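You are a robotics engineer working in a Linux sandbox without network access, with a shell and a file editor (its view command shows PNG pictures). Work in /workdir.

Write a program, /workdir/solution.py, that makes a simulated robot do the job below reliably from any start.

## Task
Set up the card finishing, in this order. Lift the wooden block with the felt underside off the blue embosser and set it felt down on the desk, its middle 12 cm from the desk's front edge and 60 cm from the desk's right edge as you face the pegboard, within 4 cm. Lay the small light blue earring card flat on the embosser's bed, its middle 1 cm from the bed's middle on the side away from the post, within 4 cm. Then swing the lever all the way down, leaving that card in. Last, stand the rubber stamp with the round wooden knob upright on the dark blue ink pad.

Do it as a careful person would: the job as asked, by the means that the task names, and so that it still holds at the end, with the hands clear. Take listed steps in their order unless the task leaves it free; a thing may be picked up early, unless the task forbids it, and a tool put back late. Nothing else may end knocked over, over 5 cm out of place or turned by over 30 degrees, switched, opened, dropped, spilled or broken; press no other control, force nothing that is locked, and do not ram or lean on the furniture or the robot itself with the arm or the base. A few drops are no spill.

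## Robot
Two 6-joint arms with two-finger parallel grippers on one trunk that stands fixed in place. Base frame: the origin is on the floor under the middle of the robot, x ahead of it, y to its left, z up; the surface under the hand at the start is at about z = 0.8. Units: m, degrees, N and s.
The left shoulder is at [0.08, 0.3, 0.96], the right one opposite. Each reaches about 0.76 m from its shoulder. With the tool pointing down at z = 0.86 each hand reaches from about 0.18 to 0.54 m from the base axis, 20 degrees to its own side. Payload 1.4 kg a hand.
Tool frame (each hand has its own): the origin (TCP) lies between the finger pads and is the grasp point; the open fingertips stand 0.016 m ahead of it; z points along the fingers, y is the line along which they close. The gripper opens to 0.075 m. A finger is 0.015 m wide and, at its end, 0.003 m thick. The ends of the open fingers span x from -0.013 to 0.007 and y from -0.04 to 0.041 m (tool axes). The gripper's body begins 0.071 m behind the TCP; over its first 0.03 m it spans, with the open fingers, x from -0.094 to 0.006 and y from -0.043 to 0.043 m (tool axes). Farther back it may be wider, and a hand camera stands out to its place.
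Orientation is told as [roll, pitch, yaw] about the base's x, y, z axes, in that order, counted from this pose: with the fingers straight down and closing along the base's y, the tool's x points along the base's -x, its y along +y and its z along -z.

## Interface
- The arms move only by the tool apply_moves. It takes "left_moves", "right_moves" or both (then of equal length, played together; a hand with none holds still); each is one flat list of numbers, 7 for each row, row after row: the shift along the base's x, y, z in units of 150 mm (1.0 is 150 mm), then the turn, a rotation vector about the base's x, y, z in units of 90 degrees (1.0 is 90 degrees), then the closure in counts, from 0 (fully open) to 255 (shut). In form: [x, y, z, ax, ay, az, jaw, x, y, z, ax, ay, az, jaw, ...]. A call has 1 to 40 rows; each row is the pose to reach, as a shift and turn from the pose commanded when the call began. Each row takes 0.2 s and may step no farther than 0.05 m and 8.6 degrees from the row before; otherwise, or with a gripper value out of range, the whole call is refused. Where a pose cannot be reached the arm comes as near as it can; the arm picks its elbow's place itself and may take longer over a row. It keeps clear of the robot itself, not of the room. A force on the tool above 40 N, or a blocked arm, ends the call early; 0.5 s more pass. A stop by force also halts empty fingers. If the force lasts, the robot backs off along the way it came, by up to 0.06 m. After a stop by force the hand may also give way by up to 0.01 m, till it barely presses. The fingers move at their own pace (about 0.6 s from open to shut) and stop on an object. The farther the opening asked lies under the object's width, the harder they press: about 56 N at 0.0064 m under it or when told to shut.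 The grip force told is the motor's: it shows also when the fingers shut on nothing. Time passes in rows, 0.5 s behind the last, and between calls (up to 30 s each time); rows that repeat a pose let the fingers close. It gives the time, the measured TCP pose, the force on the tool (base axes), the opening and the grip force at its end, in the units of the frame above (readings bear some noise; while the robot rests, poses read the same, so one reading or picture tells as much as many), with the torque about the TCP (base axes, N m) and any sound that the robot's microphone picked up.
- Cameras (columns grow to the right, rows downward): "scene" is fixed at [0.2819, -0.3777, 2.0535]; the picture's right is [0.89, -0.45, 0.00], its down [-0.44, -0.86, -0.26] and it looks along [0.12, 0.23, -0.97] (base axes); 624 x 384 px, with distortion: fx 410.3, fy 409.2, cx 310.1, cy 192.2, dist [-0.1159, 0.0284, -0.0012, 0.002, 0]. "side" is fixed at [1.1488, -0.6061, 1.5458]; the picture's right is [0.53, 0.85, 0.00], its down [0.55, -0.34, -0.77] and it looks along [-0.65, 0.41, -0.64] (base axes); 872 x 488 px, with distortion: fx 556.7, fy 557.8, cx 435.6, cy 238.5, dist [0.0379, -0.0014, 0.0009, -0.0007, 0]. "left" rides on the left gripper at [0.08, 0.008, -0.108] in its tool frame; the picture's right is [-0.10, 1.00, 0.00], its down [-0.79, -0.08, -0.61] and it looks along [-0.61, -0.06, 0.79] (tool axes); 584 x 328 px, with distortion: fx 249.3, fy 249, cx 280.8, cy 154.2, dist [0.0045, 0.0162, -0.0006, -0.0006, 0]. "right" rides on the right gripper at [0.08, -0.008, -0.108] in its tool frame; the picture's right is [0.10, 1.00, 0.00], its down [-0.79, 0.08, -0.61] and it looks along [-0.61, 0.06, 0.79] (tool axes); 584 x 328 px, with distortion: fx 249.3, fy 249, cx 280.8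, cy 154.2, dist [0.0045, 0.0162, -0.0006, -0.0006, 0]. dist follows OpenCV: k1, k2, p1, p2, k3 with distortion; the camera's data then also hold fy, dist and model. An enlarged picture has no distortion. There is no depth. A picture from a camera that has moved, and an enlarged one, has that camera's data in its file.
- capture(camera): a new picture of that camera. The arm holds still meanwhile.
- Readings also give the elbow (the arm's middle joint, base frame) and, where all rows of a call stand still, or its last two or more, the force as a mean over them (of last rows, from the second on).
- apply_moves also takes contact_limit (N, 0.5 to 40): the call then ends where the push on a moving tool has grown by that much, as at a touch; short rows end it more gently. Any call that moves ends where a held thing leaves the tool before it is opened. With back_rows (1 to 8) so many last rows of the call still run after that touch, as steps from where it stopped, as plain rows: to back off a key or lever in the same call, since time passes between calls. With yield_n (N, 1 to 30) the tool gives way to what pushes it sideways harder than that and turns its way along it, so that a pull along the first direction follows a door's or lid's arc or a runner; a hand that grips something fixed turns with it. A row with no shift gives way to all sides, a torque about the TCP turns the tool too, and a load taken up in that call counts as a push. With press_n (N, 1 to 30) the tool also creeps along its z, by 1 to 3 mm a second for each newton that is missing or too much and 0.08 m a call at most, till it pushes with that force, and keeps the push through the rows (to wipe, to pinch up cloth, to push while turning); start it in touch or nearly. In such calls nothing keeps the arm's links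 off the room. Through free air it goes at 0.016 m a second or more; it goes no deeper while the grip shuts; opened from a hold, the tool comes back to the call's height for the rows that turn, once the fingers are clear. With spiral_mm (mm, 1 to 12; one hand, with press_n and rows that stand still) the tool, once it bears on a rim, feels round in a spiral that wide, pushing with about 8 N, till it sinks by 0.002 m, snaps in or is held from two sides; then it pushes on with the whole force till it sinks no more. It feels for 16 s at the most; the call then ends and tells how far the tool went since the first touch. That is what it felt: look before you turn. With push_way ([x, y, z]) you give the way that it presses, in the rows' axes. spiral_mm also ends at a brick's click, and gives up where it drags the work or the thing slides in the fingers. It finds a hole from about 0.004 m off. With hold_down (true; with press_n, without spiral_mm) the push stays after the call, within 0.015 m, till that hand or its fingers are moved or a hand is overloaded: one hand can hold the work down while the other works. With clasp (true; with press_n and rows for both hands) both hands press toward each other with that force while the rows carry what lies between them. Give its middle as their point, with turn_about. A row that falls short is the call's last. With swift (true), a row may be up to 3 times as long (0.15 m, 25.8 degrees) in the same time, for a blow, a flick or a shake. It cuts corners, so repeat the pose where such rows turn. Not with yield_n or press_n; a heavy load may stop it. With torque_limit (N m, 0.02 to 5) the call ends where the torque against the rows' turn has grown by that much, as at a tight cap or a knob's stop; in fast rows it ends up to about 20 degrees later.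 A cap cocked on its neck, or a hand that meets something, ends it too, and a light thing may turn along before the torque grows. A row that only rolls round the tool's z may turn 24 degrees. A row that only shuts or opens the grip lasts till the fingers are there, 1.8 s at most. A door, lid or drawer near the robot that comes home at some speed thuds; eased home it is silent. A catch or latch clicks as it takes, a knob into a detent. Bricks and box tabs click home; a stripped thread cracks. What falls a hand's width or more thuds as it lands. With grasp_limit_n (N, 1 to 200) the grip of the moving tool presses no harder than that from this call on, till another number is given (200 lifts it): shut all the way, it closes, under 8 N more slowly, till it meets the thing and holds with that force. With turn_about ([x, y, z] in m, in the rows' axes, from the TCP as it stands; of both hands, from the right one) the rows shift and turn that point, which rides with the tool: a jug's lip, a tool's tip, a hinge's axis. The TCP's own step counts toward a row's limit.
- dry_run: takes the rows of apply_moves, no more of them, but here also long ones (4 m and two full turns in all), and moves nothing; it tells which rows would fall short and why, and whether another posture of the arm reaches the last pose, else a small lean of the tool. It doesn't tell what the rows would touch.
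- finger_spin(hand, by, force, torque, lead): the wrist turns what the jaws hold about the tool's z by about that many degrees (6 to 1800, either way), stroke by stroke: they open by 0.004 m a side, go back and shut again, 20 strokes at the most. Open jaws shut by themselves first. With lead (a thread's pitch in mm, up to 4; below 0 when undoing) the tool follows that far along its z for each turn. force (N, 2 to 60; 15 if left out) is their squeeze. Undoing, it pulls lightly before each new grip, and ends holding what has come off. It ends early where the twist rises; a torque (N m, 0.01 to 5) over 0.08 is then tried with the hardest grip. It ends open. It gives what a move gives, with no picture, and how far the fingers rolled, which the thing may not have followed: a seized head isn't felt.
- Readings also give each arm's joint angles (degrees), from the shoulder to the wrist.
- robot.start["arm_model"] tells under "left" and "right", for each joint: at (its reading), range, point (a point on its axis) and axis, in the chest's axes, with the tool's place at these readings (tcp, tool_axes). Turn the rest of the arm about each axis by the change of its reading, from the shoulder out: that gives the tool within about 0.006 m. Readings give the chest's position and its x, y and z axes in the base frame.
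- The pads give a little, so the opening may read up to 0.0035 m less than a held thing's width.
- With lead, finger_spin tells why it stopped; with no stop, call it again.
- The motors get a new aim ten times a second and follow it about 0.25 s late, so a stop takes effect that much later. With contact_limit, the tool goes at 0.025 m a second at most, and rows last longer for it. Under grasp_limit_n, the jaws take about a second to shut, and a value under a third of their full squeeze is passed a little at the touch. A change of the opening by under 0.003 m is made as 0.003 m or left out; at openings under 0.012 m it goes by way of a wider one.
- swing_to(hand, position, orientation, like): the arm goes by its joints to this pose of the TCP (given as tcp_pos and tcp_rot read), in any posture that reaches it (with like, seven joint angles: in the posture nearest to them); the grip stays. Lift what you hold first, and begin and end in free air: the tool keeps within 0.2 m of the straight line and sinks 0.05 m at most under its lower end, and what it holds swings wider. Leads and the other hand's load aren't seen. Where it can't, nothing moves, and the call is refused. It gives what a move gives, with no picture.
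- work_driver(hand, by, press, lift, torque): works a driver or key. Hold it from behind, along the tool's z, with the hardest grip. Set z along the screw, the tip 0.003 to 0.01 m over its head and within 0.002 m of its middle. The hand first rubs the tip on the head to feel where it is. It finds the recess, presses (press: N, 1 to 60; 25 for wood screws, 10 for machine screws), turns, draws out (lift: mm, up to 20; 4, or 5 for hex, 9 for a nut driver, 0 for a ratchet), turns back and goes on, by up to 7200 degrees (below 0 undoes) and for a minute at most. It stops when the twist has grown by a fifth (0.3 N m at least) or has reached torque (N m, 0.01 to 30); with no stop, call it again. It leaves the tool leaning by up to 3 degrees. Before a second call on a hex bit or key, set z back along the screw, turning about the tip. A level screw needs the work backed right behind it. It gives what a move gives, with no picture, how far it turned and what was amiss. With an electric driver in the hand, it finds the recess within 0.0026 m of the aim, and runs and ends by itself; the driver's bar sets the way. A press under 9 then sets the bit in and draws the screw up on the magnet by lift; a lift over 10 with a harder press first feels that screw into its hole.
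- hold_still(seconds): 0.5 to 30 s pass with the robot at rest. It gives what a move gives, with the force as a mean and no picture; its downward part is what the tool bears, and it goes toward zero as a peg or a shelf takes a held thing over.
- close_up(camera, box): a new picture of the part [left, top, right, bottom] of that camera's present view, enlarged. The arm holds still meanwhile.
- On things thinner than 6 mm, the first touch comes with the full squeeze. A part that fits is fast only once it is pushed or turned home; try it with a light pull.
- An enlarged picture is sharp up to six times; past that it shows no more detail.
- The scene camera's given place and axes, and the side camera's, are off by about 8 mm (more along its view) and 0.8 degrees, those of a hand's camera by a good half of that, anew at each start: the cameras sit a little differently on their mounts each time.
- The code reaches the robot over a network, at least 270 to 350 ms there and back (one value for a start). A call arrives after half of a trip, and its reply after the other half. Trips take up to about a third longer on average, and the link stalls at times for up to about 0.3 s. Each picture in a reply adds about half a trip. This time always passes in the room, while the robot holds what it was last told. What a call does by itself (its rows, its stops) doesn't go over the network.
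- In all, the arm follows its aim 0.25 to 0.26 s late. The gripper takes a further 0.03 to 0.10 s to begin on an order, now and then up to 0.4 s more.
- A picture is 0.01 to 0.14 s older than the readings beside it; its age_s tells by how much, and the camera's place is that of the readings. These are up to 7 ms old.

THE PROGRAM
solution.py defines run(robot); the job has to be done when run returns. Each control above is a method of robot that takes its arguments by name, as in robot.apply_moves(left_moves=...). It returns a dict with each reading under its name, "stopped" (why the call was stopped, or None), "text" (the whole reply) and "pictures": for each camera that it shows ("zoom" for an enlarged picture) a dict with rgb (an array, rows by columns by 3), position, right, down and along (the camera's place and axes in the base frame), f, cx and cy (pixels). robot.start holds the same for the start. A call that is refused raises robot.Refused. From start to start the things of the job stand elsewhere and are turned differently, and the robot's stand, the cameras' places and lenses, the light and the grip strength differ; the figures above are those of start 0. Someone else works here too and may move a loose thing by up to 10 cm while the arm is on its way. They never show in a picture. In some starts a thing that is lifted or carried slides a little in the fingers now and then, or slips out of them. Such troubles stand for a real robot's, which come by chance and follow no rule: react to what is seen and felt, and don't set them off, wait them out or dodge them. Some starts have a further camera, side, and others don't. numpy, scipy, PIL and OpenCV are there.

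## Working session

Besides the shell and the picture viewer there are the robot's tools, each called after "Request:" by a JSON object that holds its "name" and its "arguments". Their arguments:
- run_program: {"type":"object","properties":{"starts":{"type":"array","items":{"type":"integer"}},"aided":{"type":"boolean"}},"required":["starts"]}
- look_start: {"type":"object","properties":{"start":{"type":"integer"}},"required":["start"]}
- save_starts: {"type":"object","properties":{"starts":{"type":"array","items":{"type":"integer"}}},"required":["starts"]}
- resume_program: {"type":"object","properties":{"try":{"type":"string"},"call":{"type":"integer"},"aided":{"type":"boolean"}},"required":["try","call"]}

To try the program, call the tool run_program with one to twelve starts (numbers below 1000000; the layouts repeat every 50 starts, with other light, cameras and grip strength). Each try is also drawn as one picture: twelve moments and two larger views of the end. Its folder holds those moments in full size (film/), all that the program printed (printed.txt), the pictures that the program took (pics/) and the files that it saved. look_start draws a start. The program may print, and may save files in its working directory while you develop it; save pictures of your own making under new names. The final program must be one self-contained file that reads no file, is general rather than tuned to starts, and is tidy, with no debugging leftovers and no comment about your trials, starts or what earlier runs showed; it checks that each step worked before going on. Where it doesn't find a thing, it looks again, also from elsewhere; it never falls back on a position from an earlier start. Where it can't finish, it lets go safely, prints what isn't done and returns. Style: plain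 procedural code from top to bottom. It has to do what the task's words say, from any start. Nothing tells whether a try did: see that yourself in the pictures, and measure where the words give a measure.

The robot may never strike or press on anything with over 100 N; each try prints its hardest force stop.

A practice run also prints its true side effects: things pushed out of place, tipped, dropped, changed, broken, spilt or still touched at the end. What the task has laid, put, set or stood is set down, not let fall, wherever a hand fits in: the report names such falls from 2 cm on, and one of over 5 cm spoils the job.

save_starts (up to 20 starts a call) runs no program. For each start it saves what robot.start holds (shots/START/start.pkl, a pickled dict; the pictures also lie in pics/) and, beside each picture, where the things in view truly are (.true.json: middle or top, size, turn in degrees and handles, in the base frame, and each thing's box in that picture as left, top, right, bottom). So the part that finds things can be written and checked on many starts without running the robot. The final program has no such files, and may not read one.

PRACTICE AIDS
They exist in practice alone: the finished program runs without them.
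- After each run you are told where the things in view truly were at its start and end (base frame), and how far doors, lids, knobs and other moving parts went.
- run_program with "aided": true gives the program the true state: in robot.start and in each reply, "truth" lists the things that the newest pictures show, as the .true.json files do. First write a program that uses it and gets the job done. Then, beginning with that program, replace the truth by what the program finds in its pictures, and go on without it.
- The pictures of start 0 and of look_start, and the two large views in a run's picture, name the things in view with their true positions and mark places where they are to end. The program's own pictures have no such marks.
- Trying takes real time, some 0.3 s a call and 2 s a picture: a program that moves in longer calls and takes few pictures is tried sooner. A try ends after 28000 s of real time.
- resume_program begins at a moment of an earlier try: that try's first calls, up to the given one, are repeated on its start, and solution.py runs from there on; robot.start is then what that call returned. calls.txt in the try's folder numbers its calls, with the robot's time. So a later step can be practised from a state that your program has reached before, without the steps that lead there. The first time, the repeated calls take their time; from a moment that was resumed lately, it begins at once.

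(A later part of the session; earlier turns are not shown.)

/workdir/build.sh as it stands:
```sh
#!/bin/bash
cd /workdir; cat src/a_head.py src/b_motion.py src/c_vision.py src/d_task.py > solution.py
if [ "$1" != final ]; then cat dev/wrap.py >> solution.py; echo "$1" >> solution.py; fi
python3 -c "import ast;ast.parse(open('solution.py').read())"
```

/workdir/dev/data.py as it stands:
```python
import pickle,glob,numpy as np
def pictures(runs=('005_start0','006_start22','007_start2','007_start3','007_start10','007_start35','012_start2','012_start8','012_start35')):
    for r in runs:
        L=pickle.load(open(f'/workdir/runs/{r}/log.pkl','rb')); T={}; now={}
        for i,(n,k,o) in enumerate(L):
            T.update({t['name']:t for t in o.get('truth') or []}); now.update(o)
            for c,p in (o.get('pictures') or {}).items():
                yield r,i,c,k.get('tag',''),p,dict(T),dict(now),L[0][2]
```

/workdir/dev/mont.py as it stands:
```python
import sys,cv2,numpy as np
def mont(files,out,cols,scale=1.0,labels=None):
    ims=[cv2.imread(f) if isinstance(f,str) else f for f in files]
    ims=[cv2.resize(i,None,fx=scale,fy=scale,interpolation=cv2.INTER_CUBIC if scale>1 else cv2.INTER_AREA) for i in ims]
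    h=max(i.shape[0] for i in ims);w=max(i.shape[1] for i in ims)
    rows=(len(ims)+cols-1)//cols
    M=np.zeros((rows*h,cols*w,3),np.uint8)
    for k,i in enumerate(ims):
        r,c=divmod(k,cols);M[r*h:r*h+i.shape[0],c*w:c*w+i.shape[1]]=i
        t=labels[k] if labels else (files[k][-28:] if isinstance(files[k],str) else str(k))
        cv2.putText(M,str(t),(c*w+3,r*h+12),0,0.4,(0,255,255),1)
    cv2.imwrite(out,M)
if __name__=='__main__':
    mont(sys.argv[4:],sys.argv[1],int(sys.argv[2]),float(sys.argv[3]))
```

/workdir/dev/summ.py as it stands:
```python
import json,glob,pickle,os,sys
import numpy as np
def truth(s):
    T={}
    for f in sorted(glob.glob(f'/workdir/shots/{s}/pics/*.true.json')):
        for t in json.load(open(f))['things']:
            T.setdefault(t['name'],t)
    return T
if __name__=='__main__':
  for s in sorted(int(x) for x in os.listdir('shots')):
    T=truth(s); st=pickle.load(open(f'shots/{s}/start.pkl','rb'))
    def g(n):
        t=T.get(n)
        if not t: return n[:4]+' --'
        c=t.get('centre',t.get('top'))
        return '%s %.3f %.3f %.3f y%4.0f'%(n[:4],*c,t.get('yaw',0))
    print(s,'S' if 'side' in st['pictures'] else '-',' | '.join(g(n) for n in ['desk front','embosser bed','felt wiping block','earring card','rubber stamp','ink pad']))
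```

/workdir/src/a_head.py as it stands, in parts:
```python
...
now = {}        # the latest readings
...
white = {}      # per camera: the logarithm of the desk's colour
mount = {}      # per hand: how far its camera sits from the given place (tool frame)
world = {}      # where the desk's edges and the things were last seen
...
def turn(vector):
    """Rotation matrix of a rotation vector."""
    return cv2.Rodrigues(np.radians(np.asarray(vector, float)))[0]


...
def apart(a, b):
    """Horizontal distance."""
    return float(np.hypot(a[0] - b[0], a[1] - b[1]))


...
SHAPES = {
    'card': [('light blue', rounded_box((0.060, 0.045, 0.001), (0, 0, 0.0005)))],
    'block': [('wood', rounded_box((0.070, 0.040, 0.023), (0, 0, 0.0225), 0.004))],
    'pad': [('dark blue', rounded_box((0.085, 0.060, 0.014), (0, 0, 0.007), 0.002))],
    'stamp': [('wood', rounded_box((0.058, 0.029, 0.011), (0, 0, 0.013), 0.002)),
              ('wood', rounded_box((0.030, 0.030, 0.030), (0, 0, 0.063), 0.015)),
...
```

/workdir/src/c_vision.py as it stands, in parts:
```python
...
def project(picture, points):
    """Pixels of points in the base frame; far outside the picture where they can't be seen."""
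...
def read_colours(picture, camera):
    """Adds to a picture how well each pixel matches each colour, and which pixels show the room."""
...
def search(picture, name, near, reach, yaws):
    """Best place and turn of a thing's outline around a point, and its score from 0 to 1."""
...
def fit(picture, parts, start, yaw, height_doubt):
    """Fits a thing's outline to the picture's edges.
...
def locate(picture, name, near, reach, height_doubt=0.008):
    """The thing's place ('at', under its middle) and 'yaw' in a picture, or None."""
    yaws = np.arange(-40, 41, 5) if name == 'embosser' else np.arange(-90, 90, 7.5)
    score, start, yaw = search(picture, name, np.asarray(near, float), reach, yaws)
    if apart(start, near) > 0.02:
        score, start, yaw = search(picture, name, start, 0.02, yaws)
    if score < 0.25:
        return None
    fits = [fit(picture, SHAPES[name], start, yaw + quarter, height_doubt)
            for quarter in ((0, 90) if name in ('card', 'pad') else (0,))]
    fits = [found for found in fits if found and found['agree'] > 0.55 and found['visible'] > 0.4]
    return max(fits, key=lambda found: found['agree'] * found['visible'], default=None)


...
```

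```bash
cd /workdir; cat dev/wrap.py; cat dev/vis.py; ls dev tries 2>/dev/null
```

```text
# ================= dev wrapper
import pickle, time, traceback, os
np.set_printoptions(precision=4, suppress=True, linewidth=220)
LOG=[]; TR={}; _f=open('log.txt','w'); STATE=[]
def P(*a): print(*a,file=_f,flush=True)
NAMES={'card':'earring card','block':'felt wiping block','pad':'ink pad','stamp':'rubber stamp','embosser':'card embosser'}
def mm(v): return '['+' '.join('%.0f'%(x*1e3) for x in v)+']'
def tru(n):
    t=TR.get(NAMES[n]); return '' if not t else '%s%s y%.0f t%s'%(n,mm(t['centre']),t['yaw'],t.get('tilt'))
_call=call
def call(control,**k):
    o=_call(control,**k); TR.update({t['name']:t for t in o.get('truth') or []})
    LOG.append((control,k,o))
    if o.get('stopped'): P('#%d STOPPED'%(len(LOG)-1),o['stopped'])
    if 'pictures' in o and o['pictures']: k['tag']=CUR[0]; k['mount']=dict(mount); k['world']={a:b for a,b in world.items() if a!='scene'}
    return o
CUR=['']
def _wrap(name,after,before=None):
    f=globals()[name]
    def g(*a,**k):
        if before: before(*a,**k)
        r=f(*a,**k)
        if after: after(r,*a,**k)
        return r
    globals()[name]=g
def _mv(r,hand,position,rot,*a,**k):
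    p,R=pose(hand); P(' #%d move'%(len(LOG)-1),mm(position),'err',mm(p-position),'%.0f'%np.linalg.norm(turn_vector(R@rot.T)),'*' if k.get('within') else '', tru(HELD[0]) if HELD[0] and now[hand+'_gripper_force']>4 else '')
HELD=['']
def _loc(r,picture,name,near,*a,**k):
    t=TR.get(NAMES[name]); e=''
    if t and r: e='err '+mm(r['at']-np.r_[t['centre'][:2],t['foot_top_z'][0]])+' yaw %.0f'%half_turn(r['yaw']-t['yaw']-(90 if name in('card','embosser') else 0))
    if picture['camera']!='scene' or not r or r['agree']<.7 or (t and apart(r['at'],t['centre'])>.035): P(' #%d %s sees %s'%(len(LOG)-1,picture['camera'],name),'NONE' if not r else '%s y%.0f tilt %.0f %.0f a%.2f v%.2f %s'%(mm(r['at']),r['yaw'],*r['tilt'],r['agree'],r['visible'],e))
    LOG[-1][1].setdefault('found',[]).append((name,r,np.array(near)))
def _step(n):
    def b(*a,**k):
        CUR[0]=n; P('== %s #%d t=%.0f'%(n,len(LOG)-1,now['clock']),*[x for x in a if np.isscalar(x)]); HELD[0]={'move_block':'block','pinch_card':'card','put_card_on_bed':'card','stand_stamp':'stamp'}.get(n,'')
        STATE.append((n,len(LOG)-1,pickle.dumps(dict(aim=aim,jaw=jaw,white=white,mount=mount,world={a:b for a,b in world.items() if a!='scene'},args=a))))
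    return b
_wrap('move',_mv); _wrap('locate',_loc)
_wrap('grip',lambda r,h,o,**k:P(' #%d grip %.3f ->'%(len(LOG)-1,o),now[h+'_finger_gap'],now[h+'_gripper_force'],tru(HELD[0]) if HELD[0] else ''))
_wrap('drag',lambda r,h,p,s,*a:P(' #%d drag'%(len(LOG)-1),mm(p),mm(s),tru('card')))
_wrap('travel',lambda r,h,p,R:P(' #%d travel'%(len(LOG)-1),h,mm(p),'err',mm(pose(h)[0]-p),'q',np.round(joints(h)).astype(int)))
def _push(r,h,tip,rot,f):
    t=TR.get('embosser lever',{}); P('  #%d push %.0f'%(len(LOG)-1,np.linalg.norm(f)*-np.sign(f[2])),'tip',mm(fingertip(h)),'off',mm(fingertip(h)-tip),'true',t.get('now'),mm(t.get('pivot',[0,0])[:2]),'F',np.round(now[h+'_contact_force']).astype(int),'dq',np.round(solve(h,*aim[h])[0]-joints(h)).astype(int)[[0,1,3,4,5]])
_wrap('push',_push)
for n in [n for n in ('begin','move_block','slide_card_near_edge','slide_card_over_edge','pinch_card','put_card_on_bed','swing_lever','stand_stamp','let_go','nudge_card','raise_stamp') if n in globals()]: _wrap(n,None,_step(n))
_run=run
def run(given):
    LOG.append(('start',{},given.start)); TR.update({t['name']:t for t in given.start.get('truth') or []})
    try:
        if 'RESUME' in globals():
            src,n,steps=RESUME; global robot
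            D=pickle.load(open('/workdir/runs/%s/state.pkl'%src,'rb')); s=[x for x in D['state'] if x[1]==n][0]; s=pickle.loads(s[2])
            robot=given; now.update(given.start)
            for k in('arm_model','chest position','chest axes'): given.start[k]=D['start'][k]
            for k in('aim','jaw','white','mount','world'): globals()[k].update(s[k])
            ARGS=s['args']; exec(steps,globals(),{'ARGS':ARGS})
        elif 'ONLY' in globals():
            set_up(given); exec(ONLY,globals())
        else: _run(given)
    except Exception: P(traceback.format_exc()[-600:]); print('FAILED')
    finally:
        P('END t=%.0f'%now['clock'],*[tru(n) for n in NAMES])
        pickle.dump(dict(state=STATE,start={k:given.start[k] for k in('arm_model','chest position','chest axes')}),open('state.pkl','wb'))
        for c,k,o in LOG:
            for p in (o.get('pictures') or {}).values(): p['rgb']=cv2.imencode('.png',p['rgb'])[1]
        pickle.dump(LOG,open('log.pkl','wb'))
import sys; sys.path.insert(0,'/workdir/dev')
for f in ('a_head','c_vision'): exec(open(f'/workdir/src/{f}.py').read())
import pickle,time
from mont import mont
from summ import truth
from data import pictures
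np.set_printoptions(precision=1,suppress=True,linewidth=200)
NAMES={'card':'earring card','block':'felt wiping block','pad':'ink pad','stamp':'rubber stamp','embosser':'card embosser'}
def true_pose(T,n):
    if n=='embosser' and NAMES[n] not in T: t=T['embosser bed']; return np.r_[t['top'][:2],.8]+[.005,0,0],0
    t=T[NAMES[n]]; return np.r_[t['centre'][:2],t['foot_top_z'][0]], t['yaw']+(90 if n in('card','embosser') else 0)
def begin(st):
    mount.clear(); now.clear(); now.update(st)
    for c,p in st['pictures'].items(): white[c]=desk_colour(p['rgb'])
    return {c:read_colours(p,c) for c,p in st['pictures'].items()}
def draw(p,parts,r,size=250,rad=None,key=None):
    c=p.get('tcp',r['at']); pl=lambda X:c+(r['at']+X@turn([0,0,r['yaw']]).T-c)@turn([*r.get('tilt',(0,0)),0]).T
    U=[project(p,pl(x)) for _,x in parts]; A=np.vstack(U); u=(A.max(0)+A.min(0))/2; h=rad or (A.max(0)-A.min(0)).max()*.65; s=h/(size/2)
    src=(255*(p['rgb'][...,::-1]/255.)**.75).astype(np.uint8) if key is None else np.dstack([(p[key]*255).astype(np.uint8)]*3)
    im=cv2.warpAffine(src,np.array([[s,0,u[0]-h],[0,s,u[1]-h]]),(size,size),flags=cv2.WARP_INVERSE_MAP|cv2.INTER_CUBIC)
    for x in U: cv2.polylines(im,[cv2.convexHull(((x-u+h)/s*8).astype(np.int32))],True,(0,255,0),1,cv2.LINE_AA,3)
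    return im
dev:
col.py
data.py
e1.py
e2.py
e3.py
e4.py
fric.py
gains.py
geo.py
kin.py
lib0.py
m1.png
m2.png
m_embosser.png
m_stamp.png
mont.py
ov.py
search.py
show.py
summ.py
t1.py
t2.py
t3.py
t4.py
t5.py
t6.py
t7.py
vis.py
wrap.py
```

```bash
cd /workdir; ./build.sh; tail -3 solution.py; cat dev/mont.py dev/show.py dev/data.py dev/summ.py
```

```text
            for p in (o.get('pictures') or {}).values(): p['rgb']=cv2.imencode('.png',p['rgb'])[1]
        pickle.dump(LOG,open('log.pkl','wb'))

import sys,cv2,numpy as np
def mont(files,out,cols,scale=1.0,labels=None):
    ims=[cv2.imread(f) if isinstance(f,str) else f for f in files]
    ims=[cv2.resize(i,None,fx=scale,fy=scale,interpolation=cv2.INTER_CUBIC if scale>1 else cv2.INTER_AREA) for i in ims]
    h=max(i.shape[0] for i in ims);w=max(i.shape[1] for i in ims)
    rows=(len(ims)+cols-1)//cols
    M=np.zeros((rows*h,cols*w,3),np.uint8)
    for k,i in enumerate(ims):
        r,c=divmod(k,cols);M[r*h:r*h+i.shape[0],c*w:c*w+i.shape[1]]=i
        t=labels[k] if labels else (files[k][-28:] if isinstance(files[k],str) else str(k))
        cv2.putText(M,str(t),(c*w+3,r*h+12),0,0.4,(0,255,255),1)
    cv2.imwrite(out,M)
if __name__=='__main__':
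    mont(sys.argv[4:],sys.argv[1],int(sys.argv[2]),float(sys.argv[3]))
import sys,pickle; sys.path.insert(0,'/workdir/dev')
from mont import mont
import cv2,glob
d=glob.glob('/workdir/runs/'+sys.argv[1])[0]; L=pickle.load(open(d+'/log.pkl','rb')); a,b=int(sys.argv[2]),int(sys.argv[3])
ims=[];lab=[]
for i in range(a,min(b+1,len(L))):
    for c,p in L[i][2].get('pictures',{}).items():
        im=p['rgb'][...,::-1]; ims.append(cv2.resize(im,(500,int(500*im.shape[0]/im.shape[1])),interpolation=cv2.INTER_AREA)); lab.append('%d %s %s'%(i,c,L[i][1].get('tag','')))
mont(ims,'/workdir/dev/m1.png',3,1,lab)
import pickle,glob,numpy as np
def pictures(runs=('005_start0','006_start22','007_start2','007_start3','007_start10','007_start35','012_start2','012_start8','012_start35')):
    for r in runs:
        L=pickle.load(open(f'/workdir/runs/{r}/log.pkl','rb')); T={}; now={}
        for i,(n,k,o) in enumerate(L):
            T.update({t['name']:t for t in o.get('truth') or []}); now.update(o)
            for c,p in (o.get('pictures') or {}).items():
                yield r,i,c,k.get('tag',''),p,dict(T),dict(now),L[0][2]
import json,glob,pickle,os,sys
import numpy as np
def truth(s):
    T={}
    for f in sorted(glob.glob(f'/workdir/shots/{s}/pics/*.true.json')):
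        for t in json.load(open(f))['things']:
            T.setdefault(t['name'],t)
    return T
if __name__=='__main__':
  for s in sorted(int(x) for x in os.listdir('shots')):
    T=truth(s); st=pickle.load(open(f'shots/{s}/start.pkl','rb'))
    def g(n):
        t=T.get(n)
        if not t: return n[:4]+' --'
        c=t.get('centre',t.get('top'))
        return '%s %.3f %.3f %.3f y%4.0f'%(n[:4],*c,t.get('yaw',0))
    print(s,'S' if 'side' in st['pictures'] else '-',' | '.join(g(n) for n in ['desk front','embosser bed','felt wiping block','earring card','rubber stamp','ink pad']))
```

Request:
{"name": "run_program", "arguments": {"starts": [1], "aided": true}}

```text
start 1: the program ran to its end; ended at 273 s after 122 calls; force stops 0; side effects: card blue is still touched; card blue doesn't lie flat; picture: runs/015_start1/film.png
truly, at the start (base frame, m): felt wiping block middle [0.495, -0.045, 0.829], turned -90.0 degrees; desk front top [0.43, -0.05, 0.8], turned -90.0 degrees; earring card middle [0.378, -0.147, 0.8], turned 137.0 degrees; embosser bed top [0.51, 0.0, 0.812], turned -90.0 degrees; embosser lever middle [0.534, 0.0, 0.88], turned to -0.0 degrees (shut 0.0, open 45.0); rubber stamp middle [0.538, 0.29, 0.839], turned 129.0 degrees; ink pad middle [0.371, 0.124, 0.807], turned -175.0 degrees; blue jar lid middle [0.615, 0.315, 0.867], turned -90.0 degrees; blue bead jar middle [0.615, 0.315, 0.835], turned -90.0 degrees; red jar lid middle [0.615, 0.24, 0.867], turned -90.0 degrees; red bead jar middle [0.615, 0.24, 0.835], turned -90.0 degrees; white jar lid middle [0.615, 0.39, 0.867], turned -90.0 degrees; white bead jar middle [0.615, 0.39, 0.835], turned -90.0 degrees; bangle middle [0.62, 0.48, 0.803], turned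 -90.0 degrees; index card middle [0.615, -0.52, 0.801], turned -90.0 degrees; card embosser middle [0.515, 0.0, 0.821], turned -90.0 degrees
truly, at the end (base frame, m): felt wiping block middle [0.403, -0.239, 0.817], turned -91.0 degrees; desk front top [0.43, -0.05, 0.8], turned -90.0 degrees; earring card middle [0.475, -0.069, 0.86], turned 162.0 degrees; embosser bed top [0.51, 0.0, 0.812], turned -90.0 degrees; embosser lever middle [0.534, 0.0, 0.88], turned to -0.0 degrees (shut 0.0, open 45.0); rubber stamp middle [0.538, 0.29, 0.839], turned 129.0 degrees; ink pad middle [0.371, 0.124, 0.807], turned -175.0 degrees; card embosser middle [0.515, 0.0, 0.821], turned -90.0 degrees; pliers middle [0.758, -0.222, 0.808], turned -82.0 degrees; red jar lid middle [0.615, 0.24, 0.867], turned -90.0 degrees; red bead jar middle [0.615, 0.24, 0.835], turned -90.0 degrees; index card middle [0.845, -0.06, 0.801], turned -90.0 degrees; tare key middle [0.839, -0.27, 0.818], slid to -0.0 (shut 0.0, open 0.002); resin pendant middle [0.73, 0.24, 0.803], turned 0.0 degrees; blue jar lid middle [0.615, 0.315, 0.867], turned -90.0 degrees; blue bead jar middle [0.615, 0.315, 0.835], turned -90.0 degrees
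truly, parts that move: embosser lever turns from 0 (shut) to 45 (open) degrees: -0 at the start, -0 to -0 on the way, -0 at the end; tare key slides from 0 (shut) to 2 (open) mm: -0 at the start, -0 to -0 on the way, -0 at the end; wide shallow drawer slides from 0 (shut) to 360 (open) mm: 0 at the start, 0 to 0 on the way, 0 at the end; counter plus key slides from 0 (shut) to 2 (open) mm: -0 at the start, -0 to -0 on the way, -0 at the end; right top drawer slides from 0 (shut) to 360 (open) mm: 0 at the start, 0 to 0 on the way, 0 at the end; right middle drawer slides from 0 (shut) to 360 (open) mm: 0 at the start, 0 to 0 on the way, 0 at the end; counter zero key slides from 0 (shut) to 2 (open) mm: -0 at the start, -0 to -0 on the way, -0 at the end; mirror light key slides from 0 (shut) to 2 (open) mm: -0 at the start, -0 to -0 on the way, -0 at the end
FAILED
```

```bash
cd /workdir; cat runs/015_start1/log.txt; ls runs/015_start1
```

```text
== begin #0 t=0
 #1 move [396 299 930] err [-0 0 -0] 0  
 #3 travel left [112 595 1000] err [1 2 -2] q [-80   7   0  92  71  90   0]
 #4 move [398 -301 930] err [-1 -1 0] 0  
 #6 travel right [112 -595 1000] err [1 -1 -0] q [-80   7   0  92  71  90   0]
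 #9 travel right [424 -87 948] err [0 -2 4] q [ 30  29   0  73  63  85 -19]
 #10 right sees embosser [512 15 799] y3 tilt -2 -4 a0.85 v0.96 err [-3 15 -1] yaw 3
== move_block #10 t=29
 #11 grip 0.065 -> 0.065 0.0 block[495 -45 829] y-90 t0
 #13 travel right [492 -93 896] err [1 1 5] q [ 16  37   0  78  49  48 -68]
 #14 right sees block [498 -37 809] y-88 tilt -2 -4 a0.94 v1.00 err [3 8 -3] yaw 2
 #15 move [499 -76 869] err [1 -0 0] 1  
 #16 right sees block [496 -33 808] y-87 tilt -1 -5 a0.97 v1.00 err [1 12 -4] yaw 3
 #17 move [496 -38 835] err [-3 -1 -2] 0 * 
 #18 grip 0.000 -> 0.0395 30.2 block[490 -45 831] y-90 t5
 #19 move [494 -39 845] err [-1 -2 -3] 0 * block[489 -46 841] y-89 t5
 #20 move [402 -243 845] err [-2 0 -1] 0  block[400 -240 842] y-91 t5
 #21 move [402 -243 837] err [-2 1 -3] 0 * block[400 -240 834] y-91 t5
 #22 move [402 -243 813] err [-1 0 6] 0  block[401 -240 820] y-91 t4
 #23 move [402 -243 803] err [-1 3 13] 1  block[401 -239 818] y-91 t3
 #25 grip 0.065 -> 0.0655 0.1 block[403 -239 817] y-91 t0
 #26 move [402 -284 859] err [1 -0 3] 0  
 #27 move [402 -284 930] err [-1 1 1] 0  
 #30 travel right [112 -595 1000] err [1 -0 -2] q [-80   7   0  92  71  90   0]
 #31 scene sees block NONE
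 #31 scene sees block [399 -223 800] y-94 tilt 0 0 a0.59 v1.00 err [-4 16 0] yaw -3
== slide_card_near_edge #31 t=82
 #32 grip 0.000 -> 0.0 39.9 
 #34 travel right [354 -134 874] err [1 0 2] q [ 30  14   0 113  39  98  29]
 #35 right sees card [383 -138 800] y50 tilt -2 -2 a0.97 v0.91 err [5 9 -0] yaw 3
 #36 move [374 -139 823] err [-1 -2 -2] 0 * 
 #41 drag [377 -139 800] [156 8 0] card[500 -136 800] y141 t0
 #43 travel right [520 -130 873] err [-2 -1 -8] q [20 49  0 60 57 95 19]
 #44 right sees card [504 -130 799] y54 tilt -3 -2 a1.00 v1.00 err [4 6 -1] yaw 3
 #46 travel right [495 -130 875] err [1 -2 3] q [20 50  0 56 66 93 20]
 #47 right sees card [503 -129 797] y55 tilt -2 -2 a1.00 v1.00 err [3 7 -3] yaw 4
 #48 move [504 -124 822] err [-1 -0 -2] 0 * 
 #54 drag [504 -124 797] [-34 -151 0] card[475 -260 800] y138 t0
 #56 travel right [471 -280 873] err [-1 2 3] q [ 3 44  0 68 68 90  3]
 #57 right sees card [476 -260 796] y52 tilt -2 -0 a0.98 v0.97 err [1 -0 -4] yaw 4
 #58 move [481 -255 820] err [-0 1 -1] 0 * 
 #64 drag [479 -255 796] [-141 -220 0] card[350 -448 800] y134 t0
 #66 travel right [336 -481 872] err [-1 1 3] q [-34  26   0  98  57  90  10]
 #67 right sees card [341 -454 794] y48 tilt -3 1 a0.97 v1.00 err [-9 -6 -6] yaw 4
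 #68 move [343 -449 818] err [-1 1 -1] 0 * 
 #74 drag [341 -448 794] [-6 -116 0] card[345 -544 800] y136 t0
== slide_card_over_edge #74 t=178
 #76 travel right [335 -580 880] err [0 2 -1] q [-50  37   0  79  64  90  40]
 #77 right sees card [332 -550 795] y50 tilt -1 1 a1.00 v1.00 err [-13 -6 -5] yaw 4
 #78 move [341 -552 819] err [0 2 -1] 0 * 
 #89 drag [341 -550 795] [-46 -3 0] card[306 -547 800] y135 t0
 #91 travel right [335 -564 880] err [-1 -0 3] q [-48  33   0  84  63  90  42]
 #92 right sees card [297 -553 796] y49 tilt -2 3 a1.00 v1.00 err [-9 -6 -4] yaw 4
 #93 move [306 -555 820] err [-1 0 -1] 0 * 
 #103 drag [306 -553 796] [-8 -1 0] card[300 -548 800] y135 t0
 #105 travel right [335 -564 880] err [-1 1 2] q [-48  33   0  84  63  90  42]
 #106 right sees card [291 -554 796] y49 tilt -3 2 a0.95 v1.00 err [-9 -6 -4] yaw 4
== pinch_card #106 t=230 0.013166982388774662
 #107 grip 0.036 -> 0.036 0.1 card[300 -548 800] y135 t0
 #109 travel right [251 -554 906] err [0 1 -1] q [-83  32   0 114  49  13 -16]
 #110 right sees card [296 -542 786] y48 tilt -5 3 a1.00 v1.00 err [-4 6 -14] yaw 3
 #111 move [251 -549 867] err [1 1 -0] 1  
 #112 right sees card [297 -544 786] y48 tilt -5 4 a1.00 v1.00 err [-3 4 -14] yaw 3
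 #113 move [227 -551 837] err [1 -1 -2] 0  
 #114 move [232 -557 792] err [0 -1 -0] 0 * 
 #115 move [267 -551 792] err [-1 1 1] 0 * 
 #116 grip 0.000 -> 0.0 41.1 card[301 -548 807] y134 t11
 #117 move [272 -551 810] err [-0 1 1] 0  card[306 -548 817] y135 t12
 #118 move [327 -551 827] err [-1 5 -1] 1  card[357 -542 825] y134 t23
== put_card_on_bed #118 t=259
 #119 move [425 -530 876] err [0 0 0] 0  card[449 -529 860] y113 t45
 #120 move [469 -273 876] err [-2 1 2] 0  card[485 -269 859] y132 t46
 #121 move [462 -76 881] err [-0 0 -2] 1  card[475 -69 860] y162 t40
 #122 right sees embosser NONE
n
    step()
    ~~~~^^
  File "solution.py", line 889, in lay_card
    put_card_on_bed(pinch_card(slide_card_over_edge()))
    ~~~~~~~~~~~~~~~^^^^^^^^^^^^^^^^^^^^^^^^^^^^^^^^^^^^
  File "solution.py", line 1055, in g
    r=f(*a,**k)
  File "solution.py", line 868, in put_card_on_bed
    embosser, _ = look(hand, 'embosser')
                  ~~~~^^^^^^^^^^^^^^^^^^
  File "solution.py", line 659, in look
    return known(name), picture
           ~~~~~^^^^^^
  File "solution.py", line 650, in known
    raise RuntimeError(f'the {name} is not in sight')
RuntimeError: the embosser is not in sight

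END t=272 card[475 -69 860] y162 t40 block[403 -239 817] y-91 t0 pad[371 124 807] y-175 t0 stamp[538 290 839] y129 t0 embosser[515 0 821] y-90 t0
calls.txt
film
film.png
log.pkl
log.txt
pics
printed.txt
solution.py
state.pkl
```

View /workdir/runs/015_start1/film.png

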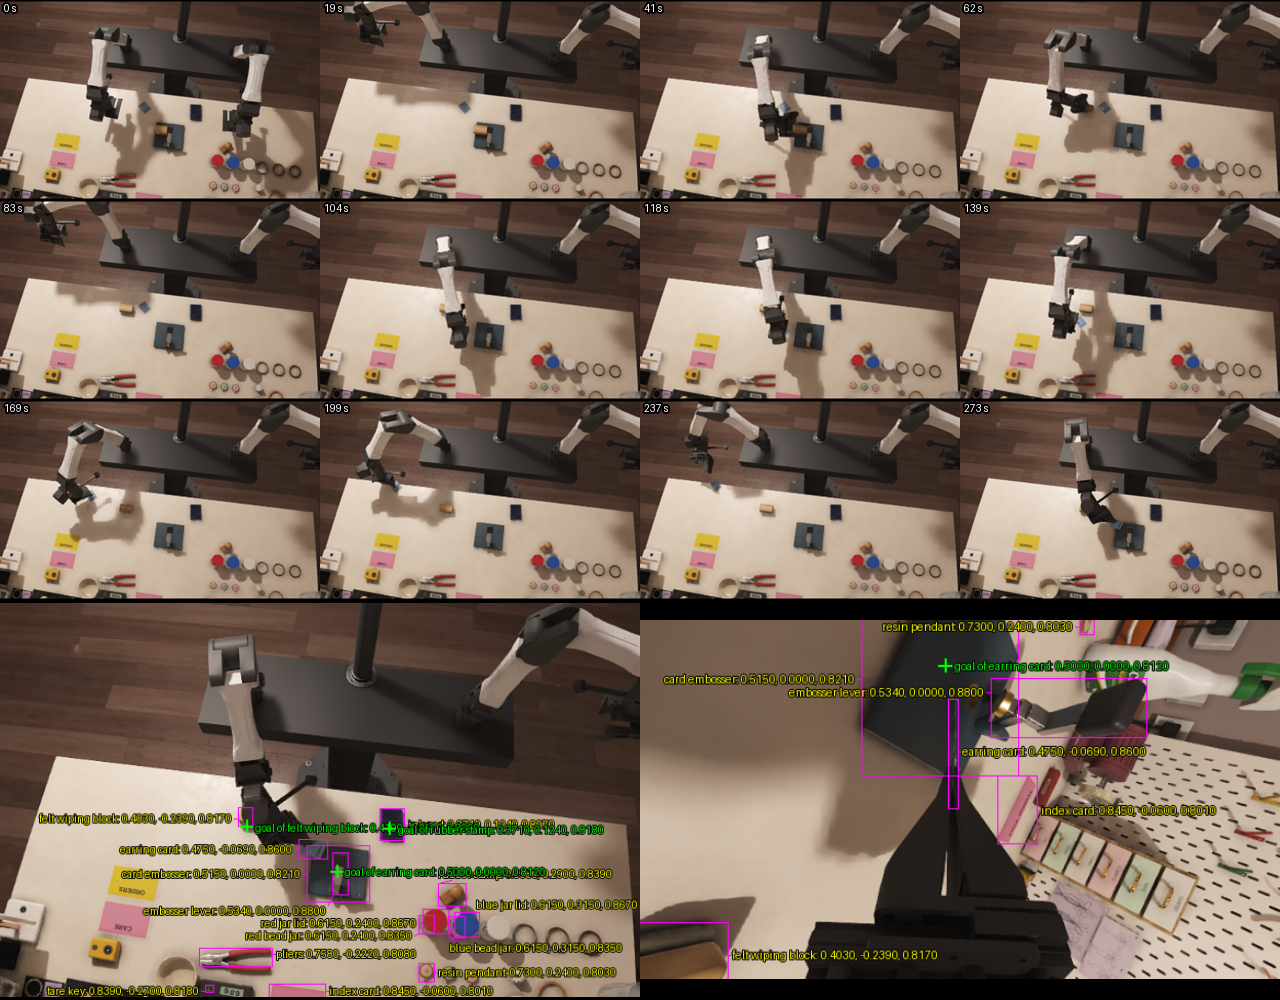

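```bash
cd /workdir; cat > dev/rp.py <<'E'
# replay helpers
import sys; sys.path.insert(0,'/workdir/dev')
for f in ('a_head','b_motion','c_vision','d_task'): exec(open(f'/workdir/src/{f}.py').read())
import pickle,time,glob,types
from mont import mont
np.set_printoptions(precision=3,suppress=True,linewidth=200)
NAMES={'card':'earring card','block':'felt wiping block','pad':'ink pad','stamp':'rubber stamp','embosser':'card embosser'}
def mm(v): return '['+' '.join('%.0f'%(x*1e3) for x in v)+']'
def true_pose(T,n):
    if n=='embosser' and NAMES[n] not in T: t=T['embosser bed']; return np.r_[t['top'][:2],.8]+[.005,0,0],0
    t=T[NAMES[n]]; return np.r_[t['centre'][:2],t['foot_top_z'][0]], t['yaw']+(90 if n in('card','embosser') else 0)
def load(r):
    global robot
    d=sorted(glob.glob('/workdir/runs/'+r+'*'))[0]; L=pickle.load(open(d+'/log.pkl','rb')); S=pickle.load(open(d+'/state.pkl','rb'))
    robot=types.SimpleNamespace(start=dict(L[0][2],**S['start']),Refused=ValueError)
    if S['state']: white.update(pickle.loads(S['state'][-1][2])['white'])
    return L
def pic(L,i,cam=None):
    """restores the state at call i; gives picture, truth"""
    T={}
    for n,k,o in L[:i+1]:
        now.update(o); T.update({t['name']:t for t in o.get('truth') or []})
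    n,k,o=L[i]; cam=cam or list(o['pictures'])[0]
    p=dict(o['pictures'][cam]); p['rgb']=cv2.imdecode(p['rgb'],1)
    mount.clear(); mount.update(k.get('mount',{})); world.clear(); world.update(k.get('world',{}))
    return read_colours(p,cam),T
def show(p,things=(),key=None,gamma=.7):
    im=(255*(p['rgb'][...,::-1]/255.)**gamma).astype(np.uint8) if key is None else np.dstack([(np.clip(p[key],0,1)*255).astype(np.uint8)]*3)
    im=np.ascontiguousarray(im)
    for n,r in things:
        if not r: continue
        c=p.get('tcp',r['at']); pl=lambda X:c+(r['at']+X@turn([0,0,r['yaw']]).T-c)@turn([*r.get('tilt',(0,0)),0]).T
        for _,x in SHAPES[n]: cv2.polylines(im,[cv2.convexHull((project(p,pl(x))*8).astype(np.int32))],True,(0,255,0),1,cv2.LINE_AA,3)
    return im
def crop(im,u,h,size=250):
    s=h/(size/2); return cv2.warpAffine(im,np.array([[s,0,u[0]-h],[0,s,u[1]-h]]),(size,size),flags=cv2.WARP_INVERSE_MAP|cv2.INTER_CUBIC)
E
cat > dev/show.py <<'E'
# show.py RUN a b [cols] : the pictures of calls a..b with what was found
import sys; exec(open('/workdir/dev/rp.py').read())
L=load(sys.argv[1]); idx=[int(x) for x in sys.argv[2].split(',')] if ',' in sys.argv[2] else range(int(sys.argv[2].split('-')[0]),min(int(sys.argv[2].split('-')[-1])+1,len(L)))
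ims=[];lab=[]
for i in idx:
    if L[i][2].get('pictures'):
        p,T=pic(L,i); im=show(p,[(n,r) for n,r,_ in L[i][1].get('found',[])]); w=int(sys.argv[3]) if len(sys.argv)>3 else 500
        ims.append(cv2.resize(im,(w,int(w*im.shape[0]/im.shape[1])),interpolation=cv2.INTER_AREA)); lab.append('%d %s'%(i,L[i][1].get('tag','')))
mont(ims,'/workdir/dev/m1.png',min(len(ims),max(1,1500//w)),1,lab)
E
cat > /tmp/a.py <<'E'
exec(open('/workdir/dev/rp.py').read())
L=load('015'); p,T=pic(L,122)
near=world['embosser']['at']; print(near)
sc,st,yaw=search(p,'embosser',near,.12,np.arange(-40,41,5)); print(sc,st,yaw)
r=fit(p,SHAPES['embosser'],st,yaw,.008); print(r)
r2=fit(p,SHAPES['embosser'],near,0,.008); print(r2)
mont([show(p,[('embosser',r)]),show(p,[('embosser',r2)]),show(p,key='blue'),show(p,key='black')],'/workdir/dev/m1.png',2)
for i in range(114,123): print(i,L[i][2].get('right_finger_gap'),L[i][2].get('right_gripper_force'))
E
python3 /tmp/a.py
```

```text
[0.512 0.014 0.8  ]
0.4974607825279236 [0.532 0.004 0.8  ] 5
{'at': array([0.554, 0.009, 0.798]), 'yaw': np.float64(7.596913813162657), 'tilt': array([0.724, 3.053]), 'bias': np.float64(-0.1195202042726181), 'agree': np.float64(0.4036697247706422), 'visible': np.float64(0.8515625)}
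{'at': array([0.514, 0.011, 0.801]), 'yaw': np.float64(-1.1202822200101825), 'tilt': array([-2.731, -4.285]), 'bias': np.float64(-0.2008618947825667), 'agree': np.float64(0.8823529411764706), 'visible': np.float64(0.796875)}
114 0.036 0.0
115 0.036 0.0
116 0.0 41.1
117 0.0 41.3
118 0.0 41.2
119 0.0 41.4
120 0.0 41.4
121 0.0 40.5
122 None None
```

View /workdir/dev/m1.png

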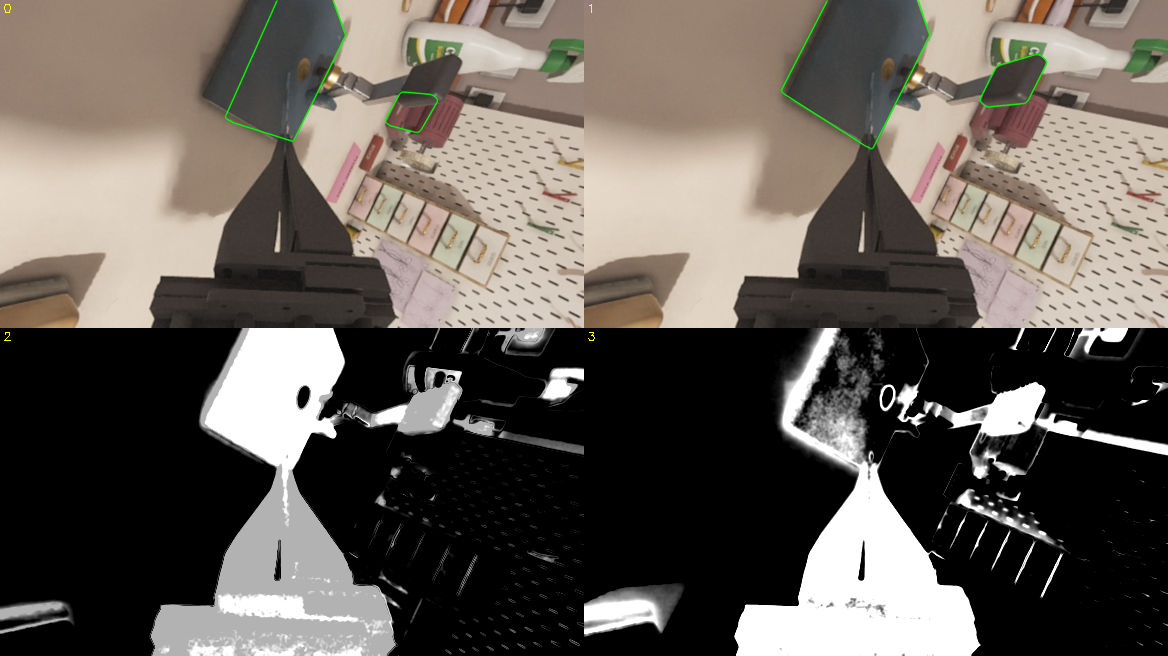

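```bash
cd /workdir; python3 - <<'E'
s=open('src/c_vision.py').read()
old=s[s.index("    if score < 0.25:\n        return None\n    fits"):s.index("    fits = [found for found in fits")]
new='''    starts = [(start, yaw + quarter) for quarter in ((0, 90) if name in ('card', 'pad') else (0,)) if score > 0.25]
    if world.get(name) and apart(world[name]['at'], near) < 0.01:
        starts.append((near, world[name]['yaw']))
    fits = [fit(picture, SHAPES[name], start, yaw, height_doubt) for start, yaw in starts]
'''
s=s.replace(old,new); open('src/c_vision.py','w').write(s)
E
./build.sh "RESUME=('015_start1',118,'put_card_on_bed(*ARGS);capture(\"right\");swing_lever();stand_stamp();survey()')"
```

```text
(no output)
```

Request:
{"name": "resume_program", "arguments": {"try": "015_start1", "call": 118, "aided": true}}

```text
start 1: the program ran to its end; ended at 338 s after 42 calls; force stops 0; side effects: embosser lever is still touched; picture: runs/016_start1/film.png
truly, at the start (base frame, m): felt wiping block middle [0.495, -0.045, 0.829], turned -90.0 degrees; desk front top [0.43, -0.05, 0.8], turned -90.0 degrees; earring card middle [0.378, -0.147, 0.8], turned 137.0 degrees; embosser bed top [0.51, 0.0, 0.812], turned -90.0 degrees; embosser lever middle [0.534, 0.0, 0.88], turned to -0.0 degrees (shut 0.0, open 45.0); rubber stamp middle [0.538, 0.29, 0.839], turned 129.0 degrees; ink pad middle [0.371, 0.124, 0.807], turned -175.0 degrees; blue jar lid middle [0.615, 0.315, 0.867], turned -90.0 degrees; blue bead jar middle [0.615, 0.315, 0.835], turned -90.0 degrees; red jar lid middle [0.615, 0.24, 0.867], turned -90.0 degrees; red bead jar middle [0.615, 0.24, 0.835], turned -90.0 degrees; white jar lid middle [0.615, 0.39, 0.867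], turned -90.0 degrees; white bead jar middle [0.615, 0.39, 0.835], turned -90.0 degrees; bangle middle [0.62, 0.48, 0.803], turned -90.0 degrees; index card middle [0.615, -0.52, 0.801], turned -90.0 degrees; card embosser middle [0.515, 0.0, 0.821], turned -90.0 degrees
truly, at the end (base frame, m): felt wiping block middle [0.403, -0.239, 0.817], turned -91.0 degrees; desk front top [0.43, -0.05, 0.8], turned -90.0 degrees; earring card middle [0.491, 0.002, 0.812], turned 170.0 degrees; embosser bed top [0.504, 0.001, 0.812], turned -89.0 degrees; embosser lever middle [0.527, 0.001, 0.88], turned to -0.0 degrees (shut 0.0, open 45.0); rubber stamp middle [0.538, 0.29, 0.839], turned 129.0 degrees; ink pad middle [0.371, 0.124, 0.807], turned -175.0 degrees; card embosser middle [0.509, 0.001, 0.821], turned -89.0 degrees; red jar lid middle [0.615, 0.24, 0.867], turned -90.0 degrees; red bead jar middle [0.615, 0.24, 0.835], turned -90.0 degrees; blue jar lid middle [0.615, 0.315, 0.867], turned -90.0 degrees; pliers middle [0.758, -0.222, 0.808], turned -82.0 degrees; blue bead jar middle [0.615, 0.315, 0.835], turned -90.0 degrees; resin pendant middle [0.73, 0.24, 0.803], turned 0.0 degrees; index card middle [0.845, -0.06, 0.801], turned -90.0 degrees; spray bottle trigger middle [0.803, 0.235, 1.025], turned to -0.0 degrees (shut 0.0, open 20.0)
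truly, parts that move: embosser lever turns from 0 (shut) to 45 (open) degrees: -0 at the start, -0 to 9.3 on the way, -0 at the end; tare key slides from 0 (shut) to 2 (open) mm: -0 at the start, -0 to -0 on the way, -0 at the end; counter plus key slides from 0 (shut) to 2 (open) mm: -0 at the start, -0 to -0 on the way, -0 at the end; counter zero key slides from 0 (shut) to 2 (open) mm: -0 at the start, -0 to -0 on the way, -0 at the end; mirror light key slides from 0 (shut) to 2 (open) mm: -0 at the start, -0 to -0 on the way, -0 at the end; mirror head turns from 0 (shut) to 35 (open) degrees: 0 at the start, 0 to 0 on the way, 0 at the end; spray bottle trigger turns from 0 (shut) to 20 (open) degrees: -0 at the start, -0 to -0 on the way, -0 at the end
FAILED
```

```bash
cd /workdir; cat runs/016_start1/log.txt; python3 dev/show.py 016 0-60
```

```text
== put_card_on_bed #0 t=259
 #1 move [425 -530 876] err [0 0 0] 0  card[449 -529 860] y113 t45
 #2 move [469 -273 876] err [-3 1 -0] 0  card[483 -269 856] y132 t47
 #3 move [462 -76 881] err [-1 0 -1] 1  card[475 -69 861] y162 t40
 #4 right sees embosser [514 10 800] y-1 tilt -3 -4 a0.87 v0.80 err [-1 10 0] yaw -1
 #5 move [461 -24 858] err [-3 -1 -4] 1  card[475 -19 835] y164 t31
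 #6 move [483 -4 854] err [-0 1 1] 0 * card[500 2 835] y164 t31
 #7 move [483 -4 844] err [2 0 6] 1  card[502 3 831] y165 t29
 #8 grip 0.022 -> 0.022 0.1 card[500 2 825] y167 t20
 #9 move [467 -19 857] err [-1 1 0] 0  
 #10 move [437 -40 906] err [-0 -1 -1] 0  
== swing_lever #11 t=289
 #12 grip 0.009 -> 0.01 0.1 
 #15 travel right [499 8 1002] err [-0 -1 5] q [ 30  47   0  36  80  90 110]
 #16 right sees embosser [512 14 803] y4 tilt -2 -4 a0.82 v0.95 err [-3 14 3] yaw 4
 #17 move [497 11 975] err [-0 -1 -1] 0 * 
 #18 right sees embosser [512 11 803] y4 tilt -0 -4 a0.83 v0.73 err [-3 11 3] yaw 4
 #19 move [498 8 967] err [-1 -1 -2] 0 * 
 #20 right sees embosser [513 9 804] y4 tilt -0 -4 a0.80 v0.70 err [-2 9 4] yaw 4
 #21 move [499 6 951] err [-1 0 2] 0  
  #23 push 4 tip [500 8 937] off [-1 -0 -1] true -0.0 [566 0] F [2 2 4] dq [0 1 1 2 1]
  #24 push 6 tip [499 9 935] off [-1 0 -1] true -0.0 [566 0] F [-7 -4  2] dq [0 2 2 2 1]
  #25 push 8 tip [498 9 935] off [-0 1 -1] true -0.0 [566 0] F [1 0 7] dq [0 2 3 3 1]
  #26 push 10 tip [497 9 934] off [-1 1 -1] true -0.0 [566 0] F [3 0 9] dq [0 3 3 4 2]
  #27 push 12 tip [497 8 934] off [0 0 -1] true -0.0 [566 0] F [ 3  1 12] dq [0 4 4 5 2]
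  #29 push 14 tip [496 9 933] off [0 1 -1] true -0.0 [566 0] F [-1 -2 11] dq [0 5 4 6 3]
  #30 push 16 tip [496 9 932] off [0 1 -2] true 0.1 [566 0] F [-2 -3 12] dq [0 5 4 7 3]
  #31 push 18 tip [499 5 926] off [3 -3 -8] true -0.0 [566 1] F [-3 -3 12] dq [0 5 5 8 3]
  #32 push 20 tip [498 5 926] off [5 -3 -7] true -0.0 [566 1] F [ 0 -1 16] dq [1 6 5 9 3]
  #33 push 22 tip [497 5 924] off [4 -3 -8] true -0.0 [566 1] F [ 0 -1 17] dq [1 6 5 9 4]
  #35 push 24 tip [497 5 923] off [5 -3 -8] true -0.0 [566 1] F [ 1 -1 19] dq [ 1  7  6 10  4]
  #36 push 26 tip [496 5 922] off [5 -3 -8] true 0.2 [566 1] F [ 2 -1 20] dq [ 1  8  6 11  4]
  #37 push 28 tip [495 5 921] off [5 -3 -8] true 0.7 [566 1] F [ 0  0 23] dq [ 1  9  6 12  5]
  #38 push 30 tip [489 4 913] off [0 -3 -15] true 3.8 [566 1] F [-2 -1 22] dq [ 0  9  5 12  5]
  #39 push 30 tip [489 4 913] off [8 -3 -9] true 3.9 [566 1] F [-3 -4 22] dq [ 1  9  6 11  6]
  #41 push 32 tip [481 3 907] off [0 -4 -15] true 9.3 [566 1] F [ 0  0 25] dq [ 0 11  3 10  6]
#42 STOPPED stopped in row 1 (right hand): the held thing left the tool; the commanded pose is now the measured one
sser['yaw']), -force * turn(-slant * axis) @ UP)
    ~~~~^^^^^^^^^^^^^^^^^^^^^^^^^^^^^^^^^^^^^^^^^^^^^^^^^^^^^^^^^^^^^^^^^^^^^^^^^^^^^^^^^^^^^^^^^^^^^^^^^^^
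  File "solution.py", line 1055, in g
    r=f(*a,**k)
  File "solution.py", line 913, in push
    play(hand, line(hand, *chain(hand, angles + bend)[:2], 0.012), hold=1)
    ~~~~^^^^^^^^^^^^^^^^^^^^^^^^^^^^^^^^^^^^^^^^^^^^^^^^^^^^^^^^^^^^^^^^^^
  File "solution.py", line 192, in play
    raise RuntimeError(reply['stopped'])
RuntimeError: stopped in row 1 (right hand): the held thing left the tool; the commanded pose is now the measured one

END t=338 card[491 2 812] y170 t0 block[403 -239 817] y-91 t0 pad[371 124 807] y-175 t0 stamp[538 290 839] y129 t0 embosser[509 1 821] y-89 t0
```

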